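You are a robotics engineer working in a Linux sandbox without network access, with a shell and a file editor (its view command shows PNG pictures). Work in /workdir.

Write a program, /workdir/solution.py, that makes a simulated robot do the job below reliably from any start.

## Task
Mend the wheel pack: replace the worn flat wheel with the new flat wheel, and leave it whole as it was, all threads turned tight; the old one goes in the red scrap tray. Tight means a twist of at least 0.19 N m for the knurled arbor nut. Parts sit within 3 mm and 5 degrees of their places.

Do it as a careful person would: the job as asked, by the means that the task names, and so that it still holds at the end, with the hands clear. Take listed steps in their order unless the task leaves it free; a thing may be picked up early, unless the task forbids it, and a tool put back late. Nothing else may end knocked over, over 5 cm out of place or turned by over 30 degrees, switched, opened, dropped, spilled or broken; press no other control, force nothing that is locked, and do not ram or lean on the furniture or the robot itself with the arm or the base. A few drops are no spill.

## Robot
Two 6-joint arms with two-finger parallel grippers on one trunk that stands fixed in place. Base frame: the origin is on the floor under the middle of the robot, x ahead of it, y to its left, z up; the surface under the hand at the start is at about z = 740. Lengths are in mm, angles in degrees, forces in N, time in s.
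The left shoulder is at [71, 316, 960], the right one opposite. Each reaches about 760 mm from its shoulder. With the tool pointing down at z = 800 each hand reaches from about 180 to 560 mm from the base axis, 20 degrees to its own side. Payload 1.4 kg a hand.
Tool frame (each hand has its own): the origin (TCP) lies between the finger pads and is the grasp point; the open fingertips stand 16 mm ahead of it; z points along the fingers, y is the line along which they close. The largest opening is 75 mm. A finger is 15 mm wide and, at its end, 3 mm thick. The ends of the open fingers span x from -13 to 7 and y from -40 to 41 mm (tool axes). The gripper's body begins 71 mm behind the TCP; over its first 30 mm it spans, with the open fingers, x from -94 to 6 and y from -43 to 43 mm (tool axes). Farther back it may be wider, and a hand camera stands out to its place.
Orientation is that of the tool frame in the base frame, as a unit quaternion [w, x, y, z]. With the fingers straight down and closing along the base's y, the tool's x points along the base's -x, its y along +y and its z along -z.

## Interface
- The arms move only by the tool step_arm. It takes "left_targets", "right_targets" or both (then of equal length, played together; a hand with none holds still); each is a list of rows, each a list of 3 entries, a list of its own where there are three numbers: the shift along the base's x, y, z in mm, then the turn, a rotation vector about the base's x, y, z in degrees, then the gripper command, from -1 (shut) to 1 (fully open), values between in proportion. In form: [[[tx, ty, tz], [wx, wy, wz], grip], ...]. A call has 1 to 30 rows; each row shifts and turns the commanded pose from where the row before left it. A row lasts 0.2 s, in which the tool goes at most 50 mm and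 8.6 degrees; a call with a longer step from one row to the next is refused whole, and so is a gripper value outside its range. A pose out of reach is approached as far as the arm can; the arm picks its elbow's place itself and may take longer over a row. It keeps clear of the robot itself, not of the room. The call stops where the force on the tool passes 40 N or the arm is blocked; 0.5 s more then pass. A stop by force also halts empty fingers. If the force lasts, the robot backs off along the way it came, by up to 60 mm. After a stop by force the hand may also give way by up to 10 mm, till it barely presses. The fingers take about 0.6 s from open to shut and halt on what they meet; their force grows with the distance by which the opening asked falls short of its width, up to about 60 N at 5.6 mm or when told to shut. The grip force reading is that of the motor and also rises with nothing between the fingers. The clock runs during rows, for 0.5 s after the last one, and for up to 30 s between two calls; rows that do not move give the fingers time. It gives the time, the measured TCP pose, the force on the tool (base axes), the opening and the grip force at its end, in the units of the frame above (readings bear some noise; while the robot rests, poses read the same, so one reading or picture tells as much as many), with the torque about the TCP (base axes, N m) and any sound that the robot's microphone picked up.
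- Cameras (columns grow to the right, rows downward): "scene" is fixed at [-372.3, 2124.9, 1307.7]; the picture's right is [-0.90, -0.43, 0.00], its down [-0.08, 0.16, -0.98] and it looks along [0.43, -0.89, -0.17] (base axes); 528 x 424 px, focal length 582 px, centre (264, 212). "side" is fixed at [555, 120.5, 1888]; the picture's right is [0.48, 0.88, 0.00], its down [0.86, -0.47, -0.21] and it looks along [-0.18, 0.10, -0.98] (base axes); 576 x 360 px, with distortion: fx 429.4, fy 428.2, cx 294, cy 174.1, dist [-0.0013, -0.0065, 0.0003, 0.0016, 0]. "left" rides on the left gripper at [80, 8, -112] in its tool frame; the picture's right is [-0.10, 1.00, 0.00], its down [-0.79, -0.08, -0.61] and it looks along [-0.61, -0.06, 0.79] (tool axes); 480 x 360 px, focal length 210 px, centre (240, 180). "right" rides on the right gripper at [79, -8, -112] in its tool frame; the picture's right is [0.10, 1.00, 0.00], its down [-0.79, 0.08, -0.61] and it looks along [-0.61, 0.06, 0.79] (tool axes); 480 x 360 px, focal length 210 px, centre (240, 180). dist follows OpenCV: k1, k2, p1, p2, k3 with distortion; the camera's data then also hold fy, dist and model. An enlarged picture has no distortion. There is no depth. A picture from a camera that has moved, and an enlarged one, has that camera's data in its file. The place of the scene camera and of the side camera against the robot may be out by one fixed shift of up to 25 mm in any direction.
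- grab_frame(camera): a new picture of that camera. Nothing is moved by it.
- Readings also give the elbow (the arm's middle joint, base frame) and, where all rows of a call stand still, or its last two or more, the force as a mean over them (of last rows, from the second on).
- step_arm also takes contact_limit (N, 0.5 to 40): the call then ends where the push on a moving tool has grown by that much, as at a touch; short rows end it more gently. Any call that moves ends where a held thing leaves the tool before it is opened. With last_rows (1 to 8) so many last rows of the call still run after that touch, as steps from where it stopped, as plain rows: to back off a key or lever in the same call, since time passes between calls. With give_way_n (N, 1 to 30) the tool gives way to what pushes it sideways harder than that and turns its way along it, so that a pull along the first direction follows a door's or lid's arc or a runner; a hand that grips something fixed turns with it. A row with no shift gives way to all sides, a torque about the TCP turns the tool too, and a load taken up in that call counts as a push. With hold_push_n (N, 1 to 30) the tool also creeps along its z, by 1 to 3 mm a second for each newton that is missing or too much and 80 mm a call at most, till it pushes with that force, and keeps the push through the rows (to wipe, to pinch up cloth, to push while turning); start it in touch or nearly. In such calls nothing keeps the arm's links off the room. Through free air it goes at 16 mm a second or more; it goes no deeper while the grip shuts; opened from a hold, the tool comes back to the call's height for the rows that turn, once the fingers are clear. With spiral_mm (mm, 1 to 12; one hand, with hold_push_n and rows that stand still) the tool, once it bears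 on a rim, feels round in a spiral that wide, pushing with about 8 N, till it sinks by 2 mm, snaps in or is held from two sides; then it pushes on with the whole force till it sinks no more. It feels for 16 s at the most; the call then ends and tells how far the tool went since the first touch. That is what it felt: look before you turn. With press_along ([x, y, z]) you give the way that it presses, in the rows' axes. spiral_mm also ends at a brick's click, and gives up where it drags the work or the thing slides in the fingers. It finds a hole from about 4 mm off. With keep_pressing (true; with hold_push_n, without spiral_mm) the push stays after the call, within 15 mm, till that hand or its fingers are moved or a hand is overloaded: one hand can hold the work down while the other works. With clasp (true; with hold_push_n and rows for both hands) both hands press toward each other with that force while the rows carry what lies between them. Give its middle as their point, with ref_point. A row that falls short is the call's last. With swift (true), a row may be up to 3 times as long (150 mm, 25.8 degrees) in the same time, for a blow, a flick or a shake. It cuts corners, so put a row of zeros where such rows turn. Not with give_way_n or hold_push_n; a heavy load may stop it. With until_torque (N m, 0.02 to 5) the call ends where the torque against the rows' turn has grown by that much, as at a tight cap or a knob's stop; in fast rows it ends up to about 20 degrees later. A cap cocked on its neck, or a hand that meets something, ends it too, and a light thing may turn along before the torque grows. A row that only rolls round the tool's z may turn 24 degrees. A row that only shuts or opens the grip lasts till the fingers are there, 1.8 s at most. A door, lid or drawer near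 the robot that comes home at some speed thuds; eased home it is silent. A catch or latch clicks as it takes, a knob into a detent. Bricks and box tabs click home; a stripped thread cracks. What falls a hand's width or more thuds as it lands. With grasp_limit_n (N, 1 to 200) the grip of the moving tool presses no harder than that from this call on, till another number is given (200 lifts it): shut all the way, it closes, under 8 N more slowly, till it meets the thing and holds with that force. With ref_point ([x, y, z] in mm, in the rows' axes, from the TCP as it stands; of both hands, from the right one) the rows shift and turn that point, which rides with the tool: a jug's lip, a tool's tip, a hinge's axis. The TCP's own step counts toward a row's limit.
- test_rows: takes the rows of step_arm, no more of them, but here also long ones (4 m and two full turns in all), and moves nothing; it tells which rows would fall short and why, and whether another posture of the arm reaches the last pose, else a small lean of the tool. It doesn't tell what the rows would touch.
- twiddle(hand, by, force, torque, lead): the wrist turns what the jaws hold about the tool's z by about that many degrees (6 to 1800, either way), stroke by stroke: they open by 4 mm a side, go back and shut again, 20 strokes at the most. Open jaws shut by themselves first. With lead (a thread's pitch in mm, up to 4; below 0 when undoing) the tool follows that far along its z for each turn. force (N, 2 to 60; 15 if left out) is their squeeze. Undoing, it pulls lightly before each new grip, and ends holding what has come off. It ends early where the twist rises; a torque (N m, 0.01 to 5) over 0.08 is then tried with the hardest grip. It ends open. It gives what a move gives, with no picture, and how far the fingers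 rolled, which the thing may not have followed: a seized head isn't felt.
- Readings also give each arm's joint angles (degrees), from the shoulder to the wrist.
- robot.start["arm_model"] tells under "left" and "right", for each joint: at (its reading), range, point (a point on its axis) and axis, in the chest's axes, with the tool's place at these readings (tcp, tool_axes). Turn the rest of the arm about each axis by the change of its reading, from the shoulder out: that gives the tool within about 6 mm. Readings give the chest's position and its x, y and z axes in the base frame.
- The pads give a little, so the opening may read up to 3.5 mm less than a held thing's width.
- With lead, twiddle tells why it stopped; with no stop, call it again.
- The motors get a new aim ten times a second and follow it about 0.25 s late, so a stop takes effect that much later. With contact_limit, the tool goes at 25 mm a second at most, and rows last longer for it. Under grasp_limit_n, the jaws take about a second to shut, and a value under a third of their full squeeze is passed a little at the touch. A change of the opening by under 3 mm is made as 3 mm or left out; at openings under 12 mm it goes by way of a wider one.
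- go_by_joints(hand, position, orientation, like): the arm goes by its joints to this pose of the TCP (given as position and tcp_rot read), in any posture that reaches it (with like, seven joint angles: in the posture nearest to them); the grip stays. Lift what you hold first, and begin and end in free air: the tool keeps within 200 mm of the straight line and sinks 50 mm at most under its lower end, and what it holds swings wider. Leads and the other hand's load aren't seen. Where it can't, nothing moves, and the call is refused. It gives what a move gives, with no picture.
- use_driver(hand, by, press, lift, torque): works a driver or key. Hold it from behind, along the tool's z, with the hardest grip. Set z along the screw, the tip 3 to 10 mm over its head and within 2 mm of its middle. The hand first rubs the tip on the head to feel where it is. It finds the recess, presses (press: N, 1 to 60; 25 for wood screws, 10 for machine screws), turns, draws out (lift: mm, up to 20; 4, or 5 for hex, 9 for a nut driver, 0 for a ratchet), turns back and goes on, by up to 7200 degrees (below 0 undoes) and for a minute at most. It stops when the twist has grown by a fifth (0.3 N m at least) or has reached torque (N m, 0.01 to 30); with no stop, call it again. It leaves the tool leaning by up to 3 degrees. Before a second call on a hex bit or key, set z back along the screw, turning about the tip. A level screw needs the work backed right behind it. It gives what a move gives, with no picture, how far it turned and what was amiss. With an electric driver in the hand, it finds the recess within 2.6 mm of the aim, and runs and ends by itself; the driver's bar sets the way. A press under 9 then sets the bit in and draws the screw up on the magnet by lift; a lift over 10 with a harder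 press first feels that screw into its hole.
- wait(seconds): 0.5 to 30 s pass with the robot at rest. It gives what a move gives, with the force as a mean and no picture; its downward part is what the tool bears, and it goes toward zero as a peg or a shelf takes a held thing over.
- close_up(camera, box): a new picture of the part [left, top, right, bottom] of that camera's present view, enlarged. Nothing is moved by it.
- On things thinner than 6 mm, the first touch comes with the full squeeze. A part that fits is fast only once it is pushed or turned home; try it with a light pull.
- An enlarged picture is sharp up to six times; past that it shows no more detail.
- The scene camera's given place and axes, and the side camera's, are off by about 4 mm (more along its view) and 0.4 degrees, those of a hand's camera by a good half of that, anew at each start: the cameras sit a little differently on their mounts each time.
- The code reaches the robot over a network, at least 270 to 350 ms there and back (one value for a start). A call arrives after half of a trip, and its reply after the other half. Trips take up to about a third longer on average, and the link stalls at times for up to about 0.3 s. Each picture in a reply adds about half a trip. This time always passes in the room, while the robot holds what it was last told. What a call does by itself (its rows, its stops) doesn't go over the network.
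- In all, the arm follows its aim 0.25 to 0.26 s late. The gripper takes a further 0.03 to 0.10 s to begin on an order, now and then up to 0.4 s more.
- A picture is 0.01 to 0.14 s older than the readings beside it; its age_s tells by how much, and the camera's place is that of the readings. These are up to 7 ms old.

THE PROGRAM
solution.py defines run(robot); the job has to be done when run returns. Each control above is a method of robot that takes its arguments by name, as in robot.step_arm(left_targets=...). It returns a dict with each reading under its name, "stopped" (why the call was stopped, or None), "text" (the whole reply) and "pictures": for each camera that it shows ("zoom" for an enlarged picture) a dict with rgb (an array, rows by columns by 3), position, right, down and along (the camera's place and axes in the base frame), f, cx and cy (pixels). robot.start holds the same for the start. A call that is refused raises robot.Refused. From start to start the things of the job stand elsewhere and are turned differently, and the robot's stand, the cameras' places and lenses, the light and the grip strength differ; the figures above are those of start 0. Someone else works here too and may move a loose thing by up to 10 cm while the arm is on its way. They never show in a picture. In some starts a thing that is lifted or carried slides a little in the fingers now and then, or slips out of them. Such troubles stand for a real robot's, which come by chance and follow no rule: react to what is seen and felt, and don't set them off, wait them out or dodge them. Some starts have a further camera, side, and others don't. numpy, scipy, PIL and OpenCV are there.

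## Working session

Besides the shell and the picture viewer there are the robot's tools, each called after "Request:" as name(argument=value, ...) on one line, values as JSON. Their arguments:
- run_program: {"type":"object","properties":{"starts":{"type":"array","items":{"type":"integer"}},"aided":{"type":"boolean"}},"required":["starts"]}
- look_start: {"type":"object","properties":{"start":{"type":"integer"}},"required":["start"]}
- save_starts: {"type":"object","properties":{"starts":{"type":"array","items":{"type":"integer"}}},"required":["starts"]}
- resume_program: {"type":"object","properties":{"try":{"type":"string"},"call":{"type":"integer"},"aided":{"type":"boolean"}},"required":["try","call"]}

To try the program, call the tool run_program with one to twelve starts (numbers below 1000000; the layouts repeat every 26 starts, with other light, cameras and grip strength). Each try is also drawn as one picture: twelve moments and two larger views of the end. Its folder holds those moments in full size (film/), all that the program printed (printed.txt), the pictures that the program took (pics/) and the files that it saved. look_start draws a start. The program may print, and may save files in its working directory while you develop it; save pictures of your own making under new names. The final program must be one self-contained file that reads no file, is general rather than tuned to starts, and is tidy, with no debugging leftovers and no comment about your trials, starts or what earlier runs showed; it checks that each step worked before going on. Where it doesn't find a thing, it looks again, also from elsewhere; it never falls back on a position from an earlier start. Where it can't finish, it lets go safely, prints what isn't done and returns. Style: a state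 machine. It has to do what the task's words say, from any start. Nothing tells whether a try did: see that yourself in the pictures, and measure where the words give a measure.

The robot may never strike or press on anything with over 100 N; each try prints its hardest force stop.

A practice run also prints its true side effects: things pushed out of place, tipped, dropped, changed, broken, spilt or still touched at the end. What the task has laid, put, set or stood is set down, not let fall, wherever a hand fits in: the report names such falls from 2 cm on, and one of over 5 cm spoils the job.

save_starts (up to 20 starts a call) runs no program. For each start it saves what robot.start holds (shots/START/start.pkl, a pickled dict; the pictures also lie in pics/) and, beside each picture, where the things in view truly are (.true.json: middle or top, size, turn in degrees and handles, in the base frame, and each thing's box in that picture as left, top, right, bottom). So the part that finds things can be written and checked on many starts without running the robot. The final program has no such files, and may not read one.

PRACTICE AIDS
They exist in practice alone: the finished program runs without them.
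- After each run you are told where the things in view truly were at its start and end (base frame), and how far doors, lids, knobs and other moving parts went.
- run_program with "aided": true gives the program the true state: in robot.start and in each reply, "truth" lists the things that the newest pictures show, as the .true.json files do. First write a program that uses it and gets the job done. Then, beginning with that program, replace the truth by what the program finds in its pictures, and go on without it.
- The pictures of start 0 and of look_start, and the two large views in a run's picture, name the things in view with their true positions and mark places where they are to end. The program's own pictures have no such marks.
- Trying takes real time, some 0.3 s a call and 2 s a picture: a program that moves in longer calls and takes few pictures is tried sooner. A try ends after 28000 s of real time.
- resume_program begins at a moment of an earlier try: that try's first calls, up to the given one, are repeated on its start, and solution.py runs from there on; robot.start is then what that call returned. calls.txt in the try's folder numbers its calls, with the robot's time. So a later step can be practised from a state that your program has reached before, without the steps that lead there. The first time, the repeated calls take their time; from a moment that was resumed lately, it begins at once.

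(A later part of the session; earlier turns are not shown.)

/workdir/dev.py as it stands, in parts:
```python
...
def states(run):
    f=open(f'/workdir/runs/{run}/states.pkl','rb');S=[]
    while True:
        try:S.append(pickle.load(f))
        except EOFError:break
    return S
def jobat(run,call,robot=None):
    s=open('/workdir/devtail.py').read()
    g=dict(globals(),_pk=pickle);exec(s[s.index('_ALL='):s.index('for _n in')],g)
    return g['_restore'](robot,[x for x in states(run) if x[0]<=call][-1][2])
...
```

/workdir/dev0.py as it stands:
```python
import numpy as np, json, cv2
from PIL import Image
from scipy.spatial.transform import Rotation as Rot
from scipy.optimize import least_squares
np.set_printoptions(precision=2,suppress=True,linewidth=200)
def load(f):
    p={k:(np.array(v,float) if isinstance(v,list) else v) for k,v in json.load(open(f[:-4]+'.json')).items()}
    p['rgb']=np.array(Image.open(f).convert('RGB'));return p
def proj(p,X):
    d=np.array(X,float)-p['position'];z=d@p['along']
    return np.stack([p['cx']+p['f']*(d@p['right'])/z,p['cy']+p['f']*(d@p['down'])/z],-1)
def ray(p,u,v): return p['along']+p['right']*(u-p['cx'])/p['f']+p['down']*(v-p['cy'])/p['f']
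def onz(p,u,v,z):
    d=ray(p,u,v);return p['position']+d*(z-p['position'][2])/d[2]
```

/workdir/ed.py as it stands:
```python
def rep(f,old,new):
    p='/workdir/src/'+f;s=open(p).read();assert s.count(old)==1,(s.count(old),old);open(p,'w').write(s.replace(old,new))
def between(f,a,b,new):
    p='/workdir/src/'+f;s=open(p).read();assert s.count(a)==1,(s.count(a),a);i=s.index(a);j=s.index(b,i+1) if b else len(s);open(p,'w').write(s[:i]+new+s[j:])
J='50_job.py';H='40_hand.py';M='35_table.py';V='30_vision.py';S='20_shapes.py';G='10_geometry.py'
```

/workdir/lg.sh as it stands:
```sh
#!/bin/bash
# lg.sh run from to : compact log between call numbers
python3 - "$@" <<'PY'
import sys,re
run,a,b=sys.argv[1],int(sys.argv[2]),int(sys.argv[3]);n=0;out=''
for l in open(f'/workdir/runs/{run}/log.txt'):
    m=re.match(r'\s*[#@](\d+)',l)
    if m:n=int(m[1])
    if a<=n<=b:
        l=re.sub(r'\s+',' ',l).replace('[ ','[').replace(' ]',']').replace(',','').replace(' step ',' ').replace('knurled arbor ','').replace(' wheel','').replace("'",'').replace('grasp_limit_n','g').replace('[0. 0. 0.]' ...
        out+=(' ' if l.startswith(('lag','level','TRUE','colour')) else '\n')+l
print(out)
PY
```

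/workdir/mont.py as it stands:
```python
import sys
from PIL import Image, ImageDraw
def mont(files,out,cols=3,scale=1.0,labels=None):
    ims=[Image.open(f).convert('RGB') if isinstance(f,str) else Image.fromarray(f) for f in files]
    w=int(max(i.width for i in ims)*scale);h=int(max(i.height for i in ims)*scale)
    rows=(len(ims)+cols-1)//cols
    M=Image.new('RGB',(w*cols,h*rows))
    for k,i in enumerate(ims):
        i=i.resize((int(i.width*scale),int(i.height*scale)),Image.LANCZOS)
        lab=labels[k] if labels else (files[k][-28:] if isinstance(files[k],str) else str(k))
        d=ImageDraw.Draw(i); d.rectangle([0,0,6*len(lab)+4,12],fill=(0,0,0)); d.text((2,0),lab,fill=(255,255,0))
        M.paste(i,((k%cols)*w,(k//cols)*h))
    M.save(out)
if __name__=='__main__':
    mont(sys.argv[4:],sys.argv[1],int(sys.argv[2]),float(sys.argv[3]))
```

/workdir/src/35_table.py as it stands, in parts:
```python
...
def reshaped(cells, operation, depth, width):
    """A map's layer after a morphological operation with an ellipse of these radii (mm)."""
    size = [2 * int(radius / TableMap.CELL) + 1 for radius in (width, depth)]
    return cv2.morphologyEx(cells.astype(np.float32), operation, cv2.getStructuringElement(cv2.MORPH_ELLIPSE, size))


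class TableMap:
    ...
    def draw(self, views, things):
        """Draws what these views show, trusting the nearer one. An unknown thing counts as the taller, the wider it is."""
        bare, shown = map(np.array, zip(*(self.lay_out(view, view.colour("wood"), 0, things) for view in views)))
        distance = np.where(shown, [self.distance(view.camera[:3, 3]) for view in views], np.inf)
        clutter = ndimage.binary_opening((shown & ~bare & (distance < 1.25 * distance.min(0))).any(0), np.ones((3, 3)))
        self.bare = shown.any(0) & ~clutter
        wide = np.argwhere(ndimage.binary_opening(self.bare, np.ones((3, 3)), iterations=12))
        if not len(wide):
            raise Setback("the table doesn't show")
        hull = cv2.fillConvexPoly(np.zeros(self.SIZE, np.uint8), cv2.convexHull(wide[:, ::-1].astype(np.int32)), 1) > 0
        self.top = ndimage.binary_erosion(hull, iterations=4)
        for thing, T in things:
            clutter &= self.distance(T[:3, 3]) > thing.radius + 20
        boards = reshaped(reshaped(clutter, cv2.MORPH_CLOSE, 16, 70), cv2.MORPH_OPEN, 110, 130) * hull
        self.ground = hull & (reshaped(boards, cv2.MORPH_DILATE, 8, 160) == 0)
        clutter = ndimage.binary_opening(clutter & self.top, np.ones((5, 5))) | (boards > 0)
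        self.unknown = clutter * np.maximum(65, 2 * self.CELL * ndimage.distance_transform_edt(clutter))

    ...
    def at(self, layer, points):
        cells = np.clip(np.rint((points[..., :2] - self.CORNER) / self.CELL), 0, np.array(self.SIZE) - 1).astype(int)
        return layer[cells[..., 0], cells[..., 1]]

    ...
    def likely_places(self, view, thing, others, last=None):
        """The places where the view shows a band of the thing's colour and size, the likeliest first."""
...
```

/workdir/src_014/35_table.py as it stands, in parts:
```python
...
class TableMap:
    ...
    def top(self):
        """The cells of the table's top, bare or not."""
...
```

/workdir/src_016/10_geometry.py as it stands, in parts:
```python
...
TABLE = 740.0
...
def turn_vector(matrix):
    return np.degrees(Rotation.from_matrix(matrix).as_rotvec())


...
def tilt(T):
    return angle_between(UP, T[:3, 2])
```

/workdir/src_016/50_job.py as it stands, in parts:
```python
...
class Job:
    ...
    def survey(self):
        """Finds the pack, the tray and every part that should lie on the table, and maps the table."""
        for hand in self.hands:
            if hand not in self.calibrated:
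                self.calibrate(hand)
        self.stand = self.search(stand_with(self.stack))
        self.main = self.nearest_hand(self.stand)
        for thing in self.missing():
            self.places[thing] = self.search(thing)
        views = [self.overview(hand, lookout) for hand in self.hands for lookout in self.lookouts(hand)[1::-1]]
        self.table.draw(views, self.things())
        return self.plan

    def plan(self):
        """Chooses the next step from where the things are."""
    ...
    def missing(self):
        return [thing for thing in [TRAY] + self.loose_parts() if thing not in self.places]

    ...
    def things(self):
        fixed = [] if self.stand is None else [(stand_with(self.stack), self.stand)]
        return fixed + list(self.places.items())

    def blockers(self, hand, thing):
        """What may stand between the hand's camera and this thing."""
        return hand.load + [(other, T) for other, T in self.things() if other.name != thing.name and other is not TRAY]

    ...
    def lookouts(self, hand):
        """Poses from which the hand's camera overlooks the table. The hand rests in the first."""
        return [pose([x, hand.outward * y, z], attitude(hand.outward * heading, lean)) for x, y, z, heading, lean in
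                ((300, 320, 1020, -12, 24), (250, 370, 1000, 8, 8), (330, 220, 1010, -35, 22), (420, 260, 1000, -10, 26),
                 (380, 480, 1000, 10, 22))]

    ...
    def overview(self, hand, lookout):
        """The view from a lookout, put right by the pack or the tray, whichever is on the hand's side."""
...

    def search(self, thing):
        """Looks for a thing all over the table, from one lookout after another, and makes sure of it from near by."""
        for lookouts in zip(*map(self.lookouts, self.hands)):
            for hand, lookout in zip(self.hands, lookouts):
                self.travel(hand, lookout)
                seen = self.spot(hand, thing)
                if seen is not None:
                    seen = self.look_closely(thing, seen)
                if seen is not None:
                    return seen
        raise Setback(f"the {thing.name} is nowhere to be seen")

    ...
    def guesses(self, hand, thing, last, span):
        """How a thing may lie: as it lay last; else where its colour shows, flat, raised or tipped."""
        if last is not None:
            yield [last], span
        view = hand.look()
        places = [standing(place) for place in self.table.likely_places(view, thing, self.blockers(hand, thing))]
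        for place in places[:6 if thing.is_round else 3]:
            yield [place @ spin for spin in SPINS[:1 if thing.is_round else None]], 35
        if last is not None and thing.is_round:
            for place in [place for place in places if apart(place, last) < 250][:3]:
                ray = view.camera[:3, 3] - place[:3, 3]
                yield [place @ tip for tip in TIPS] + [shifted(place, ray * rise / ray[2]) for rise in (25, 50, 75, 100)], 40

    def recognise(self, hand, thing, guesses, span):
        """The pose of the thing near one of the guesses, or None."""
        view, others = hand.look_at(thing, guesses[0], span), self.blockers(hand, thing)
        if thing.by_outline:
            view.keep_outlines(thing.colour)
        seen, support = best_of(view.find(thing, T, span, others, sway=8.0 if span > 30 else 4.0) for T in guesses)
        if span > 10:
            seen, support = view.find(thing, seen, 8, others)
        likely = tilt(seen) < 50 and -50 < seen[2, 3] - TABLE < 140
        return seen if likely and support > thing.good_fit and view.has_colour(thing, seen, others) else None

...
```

View /workdir/v/a.png

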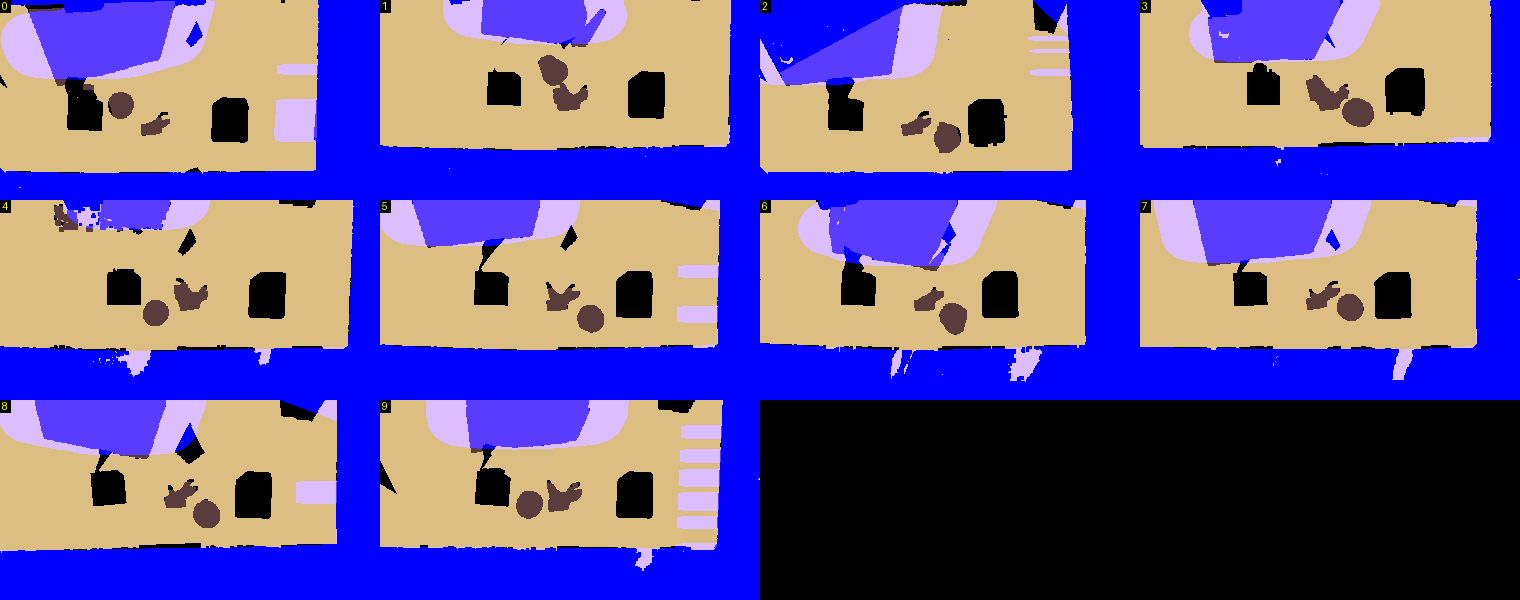

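```bash
cd /workdir && python3 - <<'E'
from ed import *
rep(M,'''cv2.MORPH_OPEN, 110, 130) * hull
        self.ground = hull & (reshaped(boards, cv2.MORPH_DILATE, 8, 160) == 0)
''','''cv2.MORPH_OPEN, 110, 130) * self.top
        self.ground = ndimage.binary_dilation(hull, iterations=5) & (reshaped(boards, cv2.MORPH_DILATE, 8, 160) == 0)
''')
rep(J,'''        for thing in self.missing():
            self.places[thing] = self.search(thing)
        views = [self.overview(hand, lookout) for hand in self.hands for lookout in self.lookouts(hand)[1::-1]]
        self.table.draw(views, self.things())
        return self.plan
''','''        for thing in self.missing():
            if thing.is_round and not self.table.top.any():
                self.map_table()
            self.places[thing] = self.search(thing)
        self.map_table()
        return self.plan
''')
rep(J,'''    def search(self, thing):''','''    def map_table(self):
        views = [self.overview(hand, lookout) for hand in self.hands for lookout in self.lookouts(hand)[1::-1]]
        self.table.draw(views, self.things())

    def search(self, thing):''')
rep(J,'''likely_places(view, thing, self.blockers(hand, thing))]''','''likely_places(view, thing, self.blockers(hand, thing), last)]''')
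rep(J,'''        likely = tilt(seen) < 50 and -50 < seen[2, 3] - TABLE < 140
''','''        likely = tilt(seen) < 50 and -50 < seen[2, 3] - TABLE < 140 and self.table.at(self.table.ground, seen[:3, 3])
''')
E
./lg.sh 016_start13 227 290 | cut -c1-260; ./lg.sh 016_start9 468 482 | cut -c1-400
```

```text
@227 find worn flat span 20 s=0.74 at [526.26 -279.18 753.03] d [18.75 2.36 9.03] rot [13.21 -0.8 0.]
@227 find worn flat span 8 s=0.74 at [526.26 -279.18 753.02] d [0. 0.01 -0.] rot [0.04 -0. 0.] colour dark 12 12
== pick_up (call 227 cpu 25) [] []
#228 t420 r n15 [-222.9 -30.1 208.8] [-6.2 -4. 12.4] -> [289.3 -321.4 1013.7] F [3.0 1.2 4.3] T [-0.04 0.09 -0.07] w 56.4 0.1 lag [0.1 0.7 -0.4] [0.18 0.2 -0.1]
#229 t425 l n24 [138.3 -447.8 -188.9] [0.4 -0.2 -36.5] -> [439.5 -127.2 837.1] F [1.5 -2.0 -0.1] T [0.0 0.1 0.05] w 56.1 0.0 lag [1.2 0.5 2.8] [0. -0.16 -0.01]
@230 find new flat span 30 s=0.81 at [437.62 -140.45 743.89] d [-2.95 -10.15 3.89] rot [-0.74 0.18 0.]
@230 find new flat span 8 s=0.81 at [437.62 -140.45 743.89] d [0. -0. -0.] rot [-0. 0. -0.] colour green 12 12
#231 t428 l n5 [-2.6 -9. -39.3] [-0.8 0.2 0.] -> [435.0 -136.4 795.8] F [-8.5 10.1 0.5] T [0.01 -0.01 -0.04] w 56.1 0.1 lag [-0.7 0.3 0.8] [0.03 -0.16 -0.21]
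@232 find new flat span 10 s=0.82 at [437.51 -140.05 740.38] d [-0.41 -0.76 0.38] rot [-0.03 0.05 0.] colour green 11 11
#233 t430 l n3 [-0.4 -0.7 -20.6] 0 -> [435.8 -137.5 774.5] F [-4.5 6.6 1.4] T [0.02 0.03 0.04] w 56.1 0.0 lag [0.5 -0.1 0.1] [0.03 -0.16 -0.21]
@234 find new flat span 6 s=0.79 at [437.64 -140.23 740.02] d [0.09 -0.21 0.02] rot [0.03 -0.03 -0.] colour green 10 10
#235 t432 l n1 [-0.5 -0.4 -1.] 0 -> [435.2 -137.4 773.2] F [4.3 -3.0 1.8] T [-0.04 -0.02 -0.03] w 56.1 0.1 lag [0.4 0.4 -0.2] [-0.12 -0.22 -0.22]
@236 find new flat span 6 s=0.78 at [437.49 -140.4 740.15] d [-0.14 -0.15 0.15] rot [-0.03 0.03 0.] colour green 10 10
#237 t435 l n2 0 0 {g: 50.0} -> [435.6 -138.8 773.5] F [-2.5 4.6 0.1] T [-0.18 0.0 -0.01] w 39.2 54.9 lag [0.8 -1. 0.1] [-0.18 -0.16 0.13]
#238 t437 l n5 [0.8 -1. 36.1] [-0.2 -0.2 0.1] -> [435.1 -138.2 806.4] F [4.5 -4.7 0.0] T [0.03 0.0 0.0] w 0.0 42.8 stopped in row 5 (left hand): the held thing left the tool; the commanded pose is now the measured one [stopped in row 5 (left hand): the held th
!! pick_up Setback(the new flat slipped out of the left hand)
== recover (call 238 cpu 26) [] [new flat]
#239 t438 l n1 0 0 -> [435.0 -138.1 806.4] F [2.9 -3.9 -0.4] T [0.03 -0.03 0.02] w 0.0 41.8 lag [-0.1 0.1 0.] 0
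#240 t440 l n2 0 0 -> [434.7 -137.7 804.9] F [3.8 -4.4 0.6] T [0.04 0.02 0.0] w 55.7 0.1 lag [-0.4 0.5 -1.5] [0.08 0.11 -0.07]
#241 t441 l n1 [-0.4 0.5 0.2] [0.1 0.1 -0.1] -> [434.9 -138.4 806.2] F [-1.5 2.1 -0.6] T [-0.04 -0.01 0.0] w 55.7 0.1 lag [0.2 -0.7 -0.4] [-0.05 0. 0.09]
== trace (call 241 cpu 26) [] []
#242 t447 l n24 [-134.7 457.8 220.9] [-0.5 0.7 36.5] -> [300.4 319.2 1027.4] F [0.5 -0.5 -0.6] T [0.04 -0.05 0.02] w 55.7 0.0 lag [0.4 -0.9 -0.1] [0.22 0.15 0.24]
#243 t450 r n10 [45.2 140.4 -85.] [-1.9 8.1 9.3] -> [332.7 -181.2 928.4] F [0.2 -0.1 1.3] T [0.0 0.04 0.01] w 75.0 0.0 lag [-1.7 0.5 -0.7] [0.26 0.32 0.13]
@244 find new flat span 40 s=0.74 at [452.13 -87.76 766.26] d [14.79 52.97 -6.56] rot [13.13 -0.52 -0.]
@244 find new flat span 8 s=0.74 at [452.15 -87.74 766.23] d [0.02 0.02 -0.02] rot [0.03 -0. -0.] colour green 12 12
== pick_up (call 244 cpu 27) [] []
#245 t455 r n10 [-45.2 -140.4 85.] [1.9 -8. -9.3] -> [288.2 -322.4 1013.0] F [-0.2 0.0 -0.3] T [-0.04 0.02 -0.02] w 75.0 0.0 lag [-1. -0.3 -1.1] [-0.04 0.3 -0.28]
#246 t461 l n22 [149.1 -411. -162.9] [10.4 -2.8 -33.] -> [450.6 -91.5 867.5] F [6.8 -7.5 1.7] T [0.1 0.05 0.04] w 55.7 0.0 lag [1.5 -0.6 2.9] [-0.26 -0.08 0.21]
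@247 find new flat span 30 s=0.23 at [429.72 -106.96 777.2] d [-22.43 -19.22 10.97] rot [-3.3 5.32 1.23]
@247 find new flat span 8 s=0.24 at [426.95 -117.46 760.39] d [-2.77 -10.5 -16.82] rot [-1.75 0.38 0.22]
@249 find new flat span 35 s=0.80 at [436.44 -135.37 738.82] d [0.44 -3.37 -1.18] rot [0.18 -0.15 -0.]
@249 find new flat span 8 s=0.80 at [436.44 -135.37 738.83] d [-0. 0. 0.] rot [0. -0. -0.] colour green 12 12
== pick_up (call 249 cpu 28) [] []
#250 t465 l n5 [-15.2 -42.2 -27.] [-8.7 4.9 -4.2] -> [434.7 -132.7 838.2] F [5.4 -6.4 0.4] T [0.05 0.02 0.03] w 55.7 0.0 lag [0.8 0.4 0.6] [0.3 0.08 -0.12]
@251 find new flat span 30 s=0.11 at [449.14 -105.46 719.58] d [13.03 30.29 -20.42] rot [8.22 -0.42 -0.]
@251 find new flat span 8 s=0.18 at [437.32 -95.33 730.67] d [-11.82 10.13 11.09] rot [2.85 10.52 1.54]
@253 find new flat span 35 s=0.23 at [411.18 -42.39 740.02] d [3.18 1.61 0.02] rot [1.8 1.85 0.]
@253 find new flat span 8 s=0.23 at [411.18 -42.34 740.22] d [-0. 0.05 0.2] rot [0.1 0.26 0.01]
@254 find new flat span 8 s=0.24 at [411.46 -43.21 737.9] d [-0.1 0.45 1.17] rot [-0.48 1.69 0.07]
!! pick_up Setback("the new flat isnt where it was")
== recover (call 254 cpu 30) [] []
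== trace (call 254 cpu 30) [] []
#255 t475 l n24 [-133.9 453.2 188.9] [-0.3 0.7 37.3] -> [302.4 318.7 1027.0] F [0.7 0.2 0.8] T [-0.01 -0.05 0.04] w 55.7 0.1 lag [2.4 -1.4 0.5] [0.15 -0.21 0.34]
#256 t478 r n10 [44.4 144.2 -85.] [-1.9 8.2 10.] -> [333.4 -178.7 928.9] F [0.2 0.3 2.0] T [-0.03 0.07 0.01] w 75.0 0.1 lag [-0.2 -0.8 -0.2] [0.23 0.07 -0.11]
@257 find new flat span 40 s=0.07 at [495.59 -149.67 753.53] d [59.48 -13.92 13.53] rot [6.07 -8.77 -0.02]
@257 find new flat span 8 s=0.07 at [491.12 -150.91 764.59] d [-4.47 -1.24 11.06] rot [1.17 -3.49 -0.19]
@259 find new flat span 35 s=0.35 at [441.69 17.21 768.31] d [-10.31 -14.79 28.31] rot [6.84 -3.35 0.]
@259 find new flat span 8 s=0.78 at [428.74 6.02 787.26] d [-12.96 -11.19 18.95] rot [6.74 2.65 0.72] colour green 9 9
== pick_up (call 259 cpu 31) [] []
#260 t483 r n10 [-44.4 -144.2 85.] [1.9 -8.2 -10.] -> [288.8 -321.8 1013.5] F [2.7 0.1 1.5] T [-0.03 0.01 0.04] w 75.0 0.0 lag [-0.4 0.3 -0.6] [-0.05 0.24 0.05]
#261 t487 l n18 [125.9 -319. -142.2] [15.6 6.3 -10.8] -> [427.1 1.1 886.2] F [-3.0 3.4 0.2] T [0.0 0.0 0.02] w 55.7 0.0 lag [1.2 -0. 1.9] [-0.15 0.12 -0.09]
@262 find new flat span 30 s=0.20 at [399.49 -11.2 796.19] d [-29.24 -17.22 8.93] rot [-2.44 9.49 2.26]
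@262 find new flat span 8 s=0.24 at [404.24 -19.85 781.91] d [4.75 -8.65 -14.27] rot [1.4 -4.44 -1.1]
@264 find new flat span 35 s=0.33 at [871.53 313.98 722.51] d [43.53 25.98 -17.49] rot [4.7 2.06 -0.]
@264 find new flat span 8 s=0.49 at [919.07 344.97 697.17] d [47.53 30.98 -25.34] rot [3.33 3.76 0.19]
@265 find new flat span 35 s=0.81 at [412.17 -38.7 737.44] d [0.17 1.3 -2.56] rot [0.26 -0.18 -0.]
@265 find new flat span 8 s=0.81 at [412.17 -38.7 737.44] d [-0. 0. 0.] rot [0. 0. -0.] colour green 12 12
== pick_up (call 265 cpu 32) [] []
#266 t493 l n6 [-16.2 -38.4 -49.1] [-13. 2.5 -20.5] -> [411.5 -36.0 836.5] F [2.5 -1.7 1.5] T [0.05 0.03 0.04] w 55.7 0.0 lag [1.8 1.3 1.3] [-0.02 -0.2 0.33]
@267 find new flat span 30 s=0.80 at [410.24 -40.87 741.09] d [-1.49 -1.53 1.09] rot [-0.14 0.26 -0.]
@267 find new flat span 8 s=0.80 at [410.24 -40.86 741.1] d [-0. 0. 0.] rot [0. 0. -0.] colour green 12 12
#268 t495 l n5 [-1.1 -1.3 -41.9] [-0.1 0.2 0.] -> [409.2 -38.1 795.3] F [-2.4 2.5 0.4] T [0.05 -0.01 0.03] w 55.7 0.1 lag [0.6 0.5 2.] [0.18 0.05 0.08]
@269 find new flat span 10 s=0.82 at [410.89 -40.69 739.69] d [0.23 -0.04 -0.31] rot [-0.03 0.03 -0.] colour green 11 11
#270 t498 l n3 [0.3 0. -21.3] [0. 0.1 0.] -> [408.7 -38.3 774.5] F [0.4 -0.7 1.2] T [0.06 0.03 0.0] w 55.7 0.1 lag [-0.2 0.3 2.5] [0.01 -0.1 0.17]
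@271 find new flat span 6 s=0.81 at [410.52 -40.98 739.98] d [-0.39 -0.32 -0.02] rot [-0.03 -0. 0.] colour green 10 10
#272 t499 l n1 [-0.2 -1. -3.3] [-0.1 0. 0.] -> [408.7 -38.5 770.6] F [-2.1 2.0 1.3] T [-0.01 -0.02 0.01] w 55.7 0.0 lag [0. 1.1 1.9] [0.32 0.06 0.07]
@273 find new flat span 6 s=0.81 at [410.18 -41.53 740.03] d [-0.34 -0.56 0.03] rot [0.01 0.02 0.] colour green 10 10
#274 t502 l n2 0 0 {g: 50.0} -> [408.7 -39.6 770.9] F [2.6 -3.2 2.1] T [0.05 0.08 0.0] w 38.8 55.5 lag [0. -0. 2.2] [-0.16 -0.26 -0.1]
#275 t504 l n5 [0. 0. 38.2] [-0.2 -0.3 -0.1] -> [408.5 -39.2 806.2] F [2.5 -3.6 -1.5] T [0.03 0.01 -0.01] w 0.0 42.4 stopped in row 5 (left hand): the held thing left the tool; the commanded pose is now the measured one [stopped in row 5 (left hand): the held 
!! pick_up Setback(the new flat slipped out of the left hand)
== recover (call 275 cpu 33) [] [new flat]
#276 t505 l n1 0 0 -> [408.5 -39.2 806.3] F [2.3 -2.2 -1.0] T [0.02 0.0 -0.01] w 0.0 41.7 lag [0. 0. 0.1] 0
#277 t507 l n2 0 0 -> [408.9 -40.1 807.5] F [-0.2 1.2 0.2] T [0.0 -0.01 0.01] w 56.0 0.0 lag [0.4 -0.9 1.3] [0.01 -0.03 -0.15]
== trace (call 277 cpu 33) [] []
#278 t512 l n21 [-108.5 359.3 218.7] [-2.8 -4.4 32.] -> [302.3 320.5 1026.8] F [1.6 0.1 0.1] T [0.03 -0.01 0.02] w 56.0 0.1 lag [2.3 0.4 1.9] [0.09 0. -0.06]
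#279 t515 r n12 [30.2 219.2 -85.] [-2.5 11.1 22.4] -> [318.9 -103.7 928.4] F [2.3 3.4 0.6] T [-0.05 0.04 -0.03] w 75.0 0.0 lag [-0.5 -0.8 -0.7] [-0.21 0.2 -0.08]
@280 find new flat span 40 s=0.74 at [425.68 11.16 772.53] d [15.03 52.54 -2.7] rot [14.18 -0.46 0.08]
@280 find new flat span 8 s=0.74 at [425.69 11.17 772.51] d [0.02 0.02 -0.02] rot [0.02 0. 0.] colour green 12 12
== pick_up (call 280 cpu 33) [] []
#281 t519 r n12 [-30.2 -219.2 85.] [2.5 -11.1 -22.4] -> [289.4 -321.6 1015.4] F [-1.5 0.5 -0.4] T [0.0 0.01 0.01] w 75.0 0.1 lag [0.2 0.5 1.3] [-0.2 0.43 0.13]
#282 t524 l n18 [122.8 -314. -156.9] [15.7 6.1 -10.5] -> [422.6 5.6 871.0] F [0.2 1.0 1.4] T [0.0 0.07 -0.02] w 56.0 0.1 lag [-0.2 -0.5 3.] [-0.13 0.05 -0.41]
@283 find new flat span 30 s=0.18 at [405.68 -13.52 780.3] d [-20.02 -24.69 7.79] rot [-2.7 4.64 1.11]
@283 find new flat span 8 s=0.26 at [403.09 -23.87 764.63] d [-2.59 -10.35 -15.68] rot [-5.3 2.16 0.8]
@285 find new flat span 35 s=0.81 at [409.69 -36.88 739.13] d [1.69 -0.88 -0.87] rot [0.23 -0.21 0.]
@285 find new flat span 8 s=0.81 at [409.69 -36.89 739.13] d [0. -0. -0.] rot [0. -0. 0.] colour green 12 12
== pick_up (call 285 cpu 34) [] []
#286 t528 l n6 [-15.6 -41.5 -32.7] [-13.1 2.7 -20.8] -> [407.5 -36.0 837.5] F [0.1 0.3 0.8] T [0.05 0.03 0.05] w 56.0 0.1 lag [0.3 -0.6 2.2] [0.01 -0.04 0.26]
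@287 find new flat span 30 s=0.81 at [408.24 -38.6 740.57] d [-0.98 -1.2 0.57] rot [-0.17 0.24 -0.]
@287 find new flat span 8 s=0.81 at [408.24 -38.6 740.57] d [-0. -0. -0.] rot [0. 0. -0.] colour green 12 12
#288 t531 l n5 [-0.6 -0.9 -42.4] [-0.2 0.3 0.] -> [407.1 -36.9 794.8] F [0.4 0.3 2.5] T [0.06 0.06 0.03] w 56.0 0.1 lag [0.5 -0.6 1.9] [0.27 -0.24 0.15]
@289 find new flat span 10 s=0.81 at [408.21 -38.87 740.16] d [-0.42 -0.55 0.16] rot [-0.04 -0.03 -0.] colour green 11 11
#290 t533 l n3 [-0.4 -0.5 -20.8] [0. -0.1 0.] -> [406.3 -36.6 774.2] F [0.4 -0.1 0.4] T [0.05 0.03 0.0] w 56.0 0.0 lag [0.1 0.2 2.1] [0.27 -0.14 0.15]

#468 t727 l n11 [0. -3.9 0.] [20.6 -6.8 138.3] {swift: True} -> [540.9 308.1 862.9] F [9.5 0.2 2.0] T [0.0 0.06 -0.02] w 62.3 0.1 lag [-0.9 -1.3 2.2] [-0.11 0.13 -0.15]
@469 find pack span 8 s=0.70 at [565.05 306.02 749.36] d [11.81 -0.42 9.36] rot [-0.42 -2.04 -0.13] colour dark 11 11 level 113.4 TRUE nut [553.0 315.0 862.0] -10.0 0 [854.0 870.0]
#470 t729 l n1 [7.4 0.5 8.4] [-0.5 -2.1 -0.2] -> [547.2 309.5 867.4] F [8.4 -0.7 0.3] T [0.06 0.02 0.04] w 62.3 0.1 lag [-2. -0.4 -1.7] [0.01 0.55 0.06]
#471 t730 l n2 0 0 {g: 50.0} -> [553.9 307.5 866.4] F [-12.5 -0.5 -0.7] T [0.0 -0.1 -0.06] w 37.2 53.5 lag [4.7 -2.4 -2.7] [-0.34 -1.4 0.2]
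#472 t736 l n18 [-0.1 3.9 -0.6] [-15.6 5.8 -139.] {until_torque: 0.35} -> [557.5 316.3 866.7] F [14.4 0.3 -0.2] T [0.0 0.37 0.09] w 36.8 52.9 lag [8.4 2.5 -1.8] [0.84 -2.04 0.13]
#473 t740 l n12 [0.1 -3.9 0.] [15.6 -5.8 139.] {swift: True} -> [545.7 310.0 866.2] F [10.3 -0.4 0.0] T [-0.08 0.09 -0.07] w 61.8 0.1 lag [-3.5 0.1 -2.3] [0.03 1.2 -0.36]
@474 find pack span 8 s=0.33 at [536.98 307.57 730.84] d [-16.25 1.14 -9.16] rot [0.36 4.01 -0.33]
@475 find pack span 40 s=0.74 at [563.65 306.62 746.49] d [10.41 0.19 6.49] rot [0.2 -1.14 0.06] colour dark 12 12 level 112.8 TRUE nut [553.0 315.0 861.0] -143.0 0 [853.0 869.0]
#476 t743 l n1 [7.9 -0.2 6.2] [0.2 -1.1 0.] -> [550.9 309.2 870.2] F [6.8 0.4 -0.5] T [-0.03 0.02 -0.04] w 61.8 0.1 [left hand out of reach approached as far as the arm can: row 1 (row 1: joint 4 at its end (1 is at the shoulder); short by 6.0 mm and 0.0 degrees)] lag 0 0
!! screw_on Setback("the left hand didnt get there: out of reach")
== recover (call 476 cpu 47) [new flat bevel thick spacer dish nut] []
#477 t745 l n5 [0. 0. 24.2] [0. -4. -0.2] -> [554.5 310.0 892.5] F [1.4 -1.0 -2.4] T [-0.06 -0.08 -0.05] w 61.8 0.1 lag [3.6 0.8 -1.9] [0.12 -0.83 0.08]
== screw_on (call 477 cpu 47) [new flat bevel thick spacer dish nut] []
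#478 t748 l n11 [4.9 2.4 12.5] [-2.6 4. -69.7] -> [556.3 313.9 907.8] F [1.1 -0.6 0.0] T [0.01 0.05 0.02] w 55.6 0.1 lag [0.5 2.3 0.9] [-0.2 -0.27 0.29]
@479 find pack span 8 s=0.72 at [554.79 311.48 737.24] d [1.55 5.05 -2.76] rot [0.82 -1.02 0.5] colour dark 12 12 level 112.6 TRUE nut [553.0 315.0 861.0] -143.0 0 [853.0 869.0]
#480 t750 l n4 [-1.5 2.6 -33.2] [0.9 0.9 0.5] -> [555.1 315.7 875.4] F [-6.2 -0.6 -0.8] T [-0.02 0.02 0.03] w 55.6 0.0 lag [0.8 1.5 1.7] [-0.54 -0.48 -0.02]
@481 find pack span 8 s=0.69 at [551.29 305.95 739.16] d [-1.95 -0.48 -0.84] rot [0.03 -0.15 -0.05] colour dark 12 12 level 113.0 TRUE nut [553.0 315.0 861.0] -143.0 0 [853.0 869.0]
#482 t753 l n6 [-1.2 -2.3 -1.4] [4.3 -3.7 59.7] {swift: True} -> [553.8 312.5 873.4] F [-13.9 2.1 -0.8] T [-0.05 -0.08 -0.08] w 61.8 0.1 lag [0.7 0.6 1.1] [0. -0.55 -0.09]
```

```bash
cd /workdir && ./lg.sh 016_start13 214 227 | cut -c1-230; ./lg.sh 016_start9 427 468 | cut -c1-230 | sed 's/ F \[.*lag/ lag/'; cat > t.py <<'E'
from dev import *
import os
for run in [r for r in sorted(os.listdir('runs')) if r[:3] in('016',)]:
    S=states(run);A=[]
    for n in sorted({s[0] for s in S})[1:]:
        J=jobat(run,n);A.append([np.r_[h.shift,turn_vector(h.twist)] for h in J.hands])
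    A=np.array(A)
    for i in (0,1): print(run,i,A[0,i].round(),A[:,i].min(0).round(),A[:,i].max(0).round())
E
python3 t.py
```

```text
@214 find worn flat span 5 s=0.78 at [431.36 112.86 773.53] d [-0.23 -0.35 -0.17] rot [0.1 0.1 -0.] TRUE worn flat [421.0 106.0 783.0] -115.0 1 [771.0 794.0]
== scrap (call 214 cpu 24) [] [worn flat]
#215 t402 r n22 [109.4 -414.8 19.2] [0.1 0.4 -48.3] -> [525.2 -304.1 823.6] F [1.6 -0.4 -5.2] T [-0.04 -0.07 -0.03] w 38.4 54.7 lag [-4.4 -0.5 -4.1] [-0.34 0.67 0.02]
@216 find worn flat span 5 s=0.77 at [538.23 -302.42 790.68] d [-0.09 -0. 0.05] rot [-0.11 0.09 0.] TRUE worn flat [526.0 -305.0 806.0] -163.0 1 [794.0 817.0]
@217 find red scrap tray span 30 s=0.96 at [524.58 -303.54 724.23] d [-18.22 -1.86 -15.77] rot [-2. 0.82 -1.7]
@217 find red scrap tray span 8 s=0.96 at [525.08 -303.07 724.83] d [0.5 0.47 0.6] rot [-1.99 0.05 0.02]
#218 t404 r n2 [-16.2 4.9 -28.2] [-3.9 0.7 0.] -> [509.8 -298.0 797.0] F [5.2 -0.8 -1.9] T [0.02 0.11 -0.01] w 38.4 54.8 lag [-3.6 0.7 -2.5] [0.29 0.63 0.06]
@219 find red scrap tray span 10 s=0.68 at [527.82 -296.66 742.58] d [1.3 0.03 2.58] rot [-4.52 -0.33 -0.15]
#220 t406 r n1 [0.9 5. -7.3] [-4.5 -0.5 0.1] -> [510.7 -292.6 790.2] F [4.2 -0.7 -2.5] T [0.03 0.12 0.05] w 38.4 55.1 lag [-3.6 1.1 -2.] [0.24 0.46 0.19]
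#221 t407 r n2 [0. 0. -12.] 0 -> [511.8 -293.2 779.3] F [-1.2 -0.4 0.9] T [0.01 0.04 -0.02] w 38.4 55.1 lag [-2.5 0.5 -0.9] [0.24 0.35 0.19]
#222 t409 r n5 [0. 0. -16.] 0 -> [511.1 -292.1 772.4] F [-8.8 -2.0 21.0] T [0.96 0.03 0.19] w 38.4 55.2 lag [-3.2 1.6 8.2] [0.66 0.73 0.46]
#223 t410 r n1 [-3.2 1.6 8.2] [0.7 0.7 0.5] -> [511.8 -291.5 774.6] F [-3.9 -2.0 4.8] T [0.4 -0.05 0.1] w 38.4 55.2 lag [0.7 0.6 2.2] [0.27 -0.08 0.14]
#224 t413 r n2 0 0 -> [512.1 -292.0 775.3] F [-0.3 -0.6 -1.1] T [0.02 0.0 -0.04] w 56.4 0.1 lag [1. 0.1 2.9] [0.41 -0.2 0.05]
#225 t414 r n3 [1. 0.1 32.9] [0.4 -0.2 0.1] -> [512.4 -292.2 804.0] F [2.6 -0.5 -3.1] T [0.01 -0.1 0.0] w 56.4 0.1 lag [0.3 -0.2 -1.3] [0.01 0.13 -0.06]
@226 find red scrap tray span 40 s=0.70 at [507.4 -289.7 738.58] d [-20.06 1.96 -1.42] rot [-3.79 0.33 -0.02]
@226 find red scrap tray span 8 s=0.68 at [507.05 -288.99 739.67] d [-0.34 0.71 1.09] rot [-2.29 0.04 -0.]
@227 find worn flat span 20 s=0.74 at [526.26 -279.18 753.03] d [18.75 2.36 9.03] rot [13.21 -0.8 0.]
@227 find worn flat span 8 s=0.74 at [526.26 -279.18 753.02] d [0. 0.01 -0.] rot [0.04 -0. 0.] colour dark 12 12
== pick_up (call 227 cpu 25) [] []

#427 t627 l n2 0 0 -> [556.3 313.7 877.1] lag [-0.1 0.6 -0.2] [0.03 0.09 0.]
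== screw_on (call 427 cpu 43) [new flat bevel thick spacer dish nut] []
@428 find pack span 8 s=0.77 at [560.98 305.77 740.2] d [7.74 -0.66 0.2] rot [-0.19 -1.57 0.16] colour dark 12 12 level 117.8 TRUE nut [553.0 315.0 866.0] -142.0 0 [858.0 874.0]
#429 t631 l n11 [-0.8 -3.4 0.3] [6. -7. 127.9] {swift: True} -> [555.1 309.9 879.0] lag [-0.5 0.2 1.4] [-0.22 0.02 0.02]
@430 find pack span 8 s=0.82 at [544.49 305.06 740.55] d [-8.75 -1.37 0.55] rot [-0.31 2.14 -0.3] colour dark 12 12 level 118.2 TRUE nut [553.0 315.0 866.0] -142.0 0 [858.0 874.0]
#431 t633 l n1 [-3.6 -0.7 -0.2] [-0.3 2.1 -0.2] -> [549.1 309.7 874.8] lag [-2.9 0.7 -2.6] [-0.04 0.96 0.1]
#432 t635 l n2 0 0 {g: 50.0} -> [554.6 308.9 876.5] lag [2.6 -0.1 -0.9] [-0.01 -0.72 0.1]
#433 t639 l n18 [-0.1 3.9 -0.6] [-11.4 7. -139.3] {until_torque: 0.35} -> [553.4 313.6 870.2] lag [1.5 0.7 -6.6] [0.28 0.25 0.38]
#434 t640 l n1 [1.5 0.7 -6.6] [0.3 0.3 0.4] -> [559.2 313.5 874.2] lag [5.8 -0.1 4.] [0.02 -2.03 -0.09]
#435 t643 l n11 [-1.4 -4.6 6.6] [11.2 -7.3 138.9] {swift: True} -> [549.4 308.8 876.4] lag [-2.6 -0.2 -0.4] [-0.13 0.65 -0.27]
@436 find pack span 8 s=0.76 at [540.07 306.15 731.65] d [-13.17 -0.29 -8.35] rot [-0.34 2.43 0.] colour dark 12 12 level 117.0 TRUE nut [553.0 315.0 865.0] 81.0 0 [857.0 873.0]
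#437 t645 l n1 [-7. 0.6 -9.3] [-0.3 2.4 0.2] -> [544.5 308.8 866.8] lag [-0.5 -0.8 -0.7] [0.17 0.04 -0.21]
#438 t646 l n2 0 0 {g: 50.0} -> [552.2 307.9 866.4] lag [7.2 -1.7 -1.1] [-0.34 -1.9 0.03]
#439 t652 l n18 [-0.1 3.8 -0.6] [-17.4 6.2 -138.8] {until_torque: 0.35} -> [556.7 315.5 865.2] lag [11.8 2.1 -1.7] [0.54 -2.56 -0.23]
#440 t656 l n12 [0.1 -3.8 0.] [17.4 -6.2 138.8] {swift: True} -> [541.7 309.2 864.1] lag [-3.3 -0.4 -2.8] [-0.11 1.26 -0.19]
@441 find pack span 8 s=0.77 at [545.22 305.29 735.25] d [-8.02 -1.14 -4.75] rot [-0.16 1.33 -0.19] colour dark 12 12 level 116.4 TRUE nut [553.0 315.0 865.0] -57.0 0 [857.0 873.0]
#442 t658 l n1 [-4.8 -0.8 -4.9] [-0.2 1.4 -0.1] -> [542.9 308.9 861.6] lag [2.7 0.1 -0.4] [-0.15 -0.59 -0.15]
#443 t659 l n2 0 0 {g: 50.0} -> [552.5 307.3 860.3] lag [12.3 -1.5 -1.7] [-0.02 -2.66 0.22]
#444 t666 l n18 [-0.1 3.9 -0.6] [-20.5 5.8 -138.4] {until_torque: 0.35} -> [554.8 314.2 858.6] lag [14.7 1.5 -2.8] [0.41 -3.22 -0.18]
#445 t669 l n12 [0.1 -3.9 0.] [20.5 -5.8 138.4] {swift: True} -> [538.6 309.1 861.1] lag [-1.6 0.3 -0.3] [-0.07 0.31 0.05]
@446 find pack span 8 s=0.27 at [569.1 310.95 733.98] d [15.86 4.52 -6.02] rot [0.5 -4.32 -0.3]
@447 find pack span 40 s=0.75 at [573.87 306.55 757.04] d [20.63 0.12 17.04] rot [0.02 -3.64 -0.06] colour dark 12 12 level 116.4 TRUE nut [553.0 315.0 864.0] 175.0 0 [856.0 872.0]
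#448 t672 l n1 [13.2 0.1 16.7] [0. -3.7 -0.2] -> [554.7 309.0 881.5] lag [1.3 0.1 3.4] [0.11 -0.93 0.2]
#449 t673 l n2 0 0 {g: 50.0} -> [556.5 309.9 881.7] lag [3.1 1. 3.6] [0.07 -1.06 0.02]
#450 t678 l n18 [0. 3.9 -0.6] [-11.7 5.9 -139.4] {until_torque: 0.35} -> [550.0 313.0 868.4] lag [-3.4 0.2 -9.1] [0.18 1.43 0.32]
#451 t679 l n1 [-3.4 0.2 -9.1] [0.2 1.4 0.3] -> [557.4 312.5 873.3] lag [7.4 -0.5 4.9] [-0.07 -2.05 0.]
#452 t683 l n11 [3.4 -4.1 9.1] [11.6 -7.3 139.] {swift: True} -> [549.1 308.6 875.0] lag [-4.3 -0.3 -2.5] [-0.07 0.93 -0.18]
@453 find pack span 8 s=0.75 at [540.02 306.79 729.39] d [-13.21 0.36 -10.61] rot [0.04 2.37 0.29] colour dark 12 12 level 115.2 TRUE nut [553.0 315.0 864.0] 43.0 0 [856.0 872.0]
#454 t685 l n1 [-7.2 0.3 -11.6] [0.1 2.4 0.4] -> [546.8 309.0 868.5] lag [0.6 -0.2 2.6] [0.06 -0.68 -0.05]
#455 t687 l n2 0 0 {g: 50.0} -> [553.1 308.2 865.5] lag [6.9 -1. -0.4] [-0.27 -2.05 0.1]
#456 t694 l n18 [-0.1 3.9 -0.6] [-17.4 6. -138.7] {until_torque: 0.35} -> [551.6 315.3 858.8] lag [5.5 2.2 -6.5] [0.97 -0.63 0.6]
#457 t695 l n1 [5.5 2.2 -6.5] [1. -0.6 0.6] -> [557.9 315.7 863.0] lag [6.3 0.4 4.2] [0.06 -1.74 0.15]
#458 t698 l n11 [-5.4 -6.1 6.5] [16.3 -5.6 138.1] {swift: True} -> [541.1 307.9 860.0] lag [-5.1 -1.3 -5.3] [0.11 1.55 -0.24]
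@459 find pack span 8 s=0.74 at [553.94 307.49 741.91] d [0.7 1.06 1.91] rot [0.34 -0.04 -0.01] colour dark 12 12 level 115.0 TRUE nut [553.0 315.0 863.0] -95.0 0 [855.0 871.0]
#460 t700 l n1 [0.6 0.3 2.3] [0.4 0. 0.] -> [545.0 308.1 863.7] lag [-1.8 -1.4 -3.9] [-0.3 0.53 -0.13]
#461 t702 l n2 0 0 {g: 50.0} -> [553.4 306.4 866.5] lag [6.6 -3.1 -1.1] [-0.58 -1.91 -0.14]
#462 t709 l n18 [-0.1 3.8 -0.6] [-17.4 6.8 -138.8] {until_torque: 0.35} -> [556.5 315.8 865.6] lag [9.8 2.5 -1.4] [0.75 -2.69 0.78]
#463 t712 l n12 [0.1 -3.8 0.] [17.4 -6.8 138.8] {swift: True} -> [542.0 308.7 865.0] lag [-4.8 -0.8 -2.] [0.02 1.15 -0.15]
@464 find pack span 8 s=0.78 at [545.01 306.36 734.13] d [-8.22 -0.07 -5.87] rot [-0.01 1.36 -0.04] colour dark 12 12 level 114.6 TRUE nut [553.0 315.0 863.0] 131.0 0 [855.0 871.0]
#465 t714 l n1 [-5. -0.1 -5.8] [0. 1.3 0.] -> [545.1 308.4 862.1] lag [3.3 -1. 0.9] [0. -1.2 0.21]
#466 t716 l n2 0 0 {g: 50.0} -> [551.1 306.6 864.4] lag [9.3 -2.8 3.2] [-0.53 -2.85 0.24]
#467 t723 l n18 [0. 3.9 -0.5] [-20.6 6.9 -138.3] {until_torque: 0.35} -> [555.8 317.8 864.6] lag [14. 4.5 3.9] [1.44 -3.98 1.16]
#468 t727 l n11 [0. -3.9 0.] [20.6 -6.8 138.3] {swift: True} -> [540.9 308.1 862.9] lag [-0.9 -1.3 2.2] [-0.11 0.13 -0.15]
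016_start10 0 [-0. -0. -5. -1.  2.  2.] [-1. -5. -7. -3.  1. -0.] [ 3.  0. -3.  2.  2.  2.]
016_start10 1 [-6. -7. 10.  2. -3. -2.] [-6. -7. -1.  1. -3. -2.] [-6. -7. 10.  2. -1. -2.]
016_start11 0 [ 1. -1. -6. -1.  3.  0.] [ -3.  -3. -12.  -3.   2.  -0.] [ 1.  0. -4.  2.  4.  0.]
016_start11 1 [ -4.  -0. -11.   2.  -0.   1.] [ -4.  -0. -11.  -1.  -0.   1.] [-4. -0. -4.  2.  3.  1.]
016_start12 0 [-2. -1.  2. -1. -2.  1.] [-2. -3. -3. -1. -3. -0.] [ 1.  2.  2. -0. -1.  1.]
016_start12 1 [-5. -7.  7. -1.  0.  2.] [-5. -7. -8. -3. -0.  2.] [-5. -7.  7. -1.  1.  2.]
016_start13 0 [-1. -0. -2. -0.  0. -0.] [-1. -2. -7. -1.  0. -0.] [ 0.  1. -2.  1.  1.  0.]
016_start13 1 [11.  2. 30.  1.  2. -2.] [11.  2. -7. -1. -0. -2.] [11.  2. 34. 14.  2. -2.]
016_start14 0 [ 0. -0. -4. -1.  2. -0.] [-1. -3. -6. -2.  2. -0.] [ 0.  1. -4.  2.  3.  0.]
016_start14 1 [-3. -1. -7. -2. -2.  2.] [-3. -1. -7. -3. -2.  2.] [-3. -1. -2. -2. -1.  2.]
016_start16 0 [ 1. -1. -7. -2.  4.  0.] [ -1.  -5. -11.  -4.   3.  -0.] [ 1. -1. -6.  3.  5.  0.]
016_start16 1 [ -3.  -1. -10.   1.   1.   2.] [ -3.  -1. -17.  -4.   1.   2.] [-3. -1. -6.  1.  3.  2.]
016_start17 0 [-1. -1. -7. -2.  3.  2.] [ -3. -11. -62.  -4.  -2.  -0.] [ 2. -1. -4.  2.  4.  2.]
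016_start17 1 [-3. -2. -0.  1.  2. -0.] [ -8.  -5. -13.  -3.   2.  -0.] [-3. -1. -0.  1.  2.  2.]
016_start2 0 [-0.  0. -1.  0. -0. -1.] [-3. -1. -5. -0. -3. -1.] [-0.  3.  1.  1.  0.  0.]
016_start2 1 [-4. -1. -3.  1. -1. -0.] [-4. -1. -4. -1. -1. -0.] [-4. -1. -2.  1.  1. -0.]
016_start5 0 [ 2.  0. -2.  1. -0. -3.] [-2.  0. -6. -1. -1. -3.] [ 2. 10. -2.  2.  2.  0.]
016_start5 1 [ -2.  -0. -12.  -1.   2.   2.] [ -2.  -0. -12.  -4.   2.   2.] [-2. -0. -7. -1.  3.  2.]
016_start9 0 [-0. -0.  4. -3. -4.  2.] [-5. -8. -3. -4. -5. -0.] [ 1. -0.  4. -2. -1.  2.]
016_start9 1 [-4. -2.  0. -2. -3. -0.] [-4. -2. -1. -2. -3. -0.] [-4. -2.  1.  0. -2. -0.]
```

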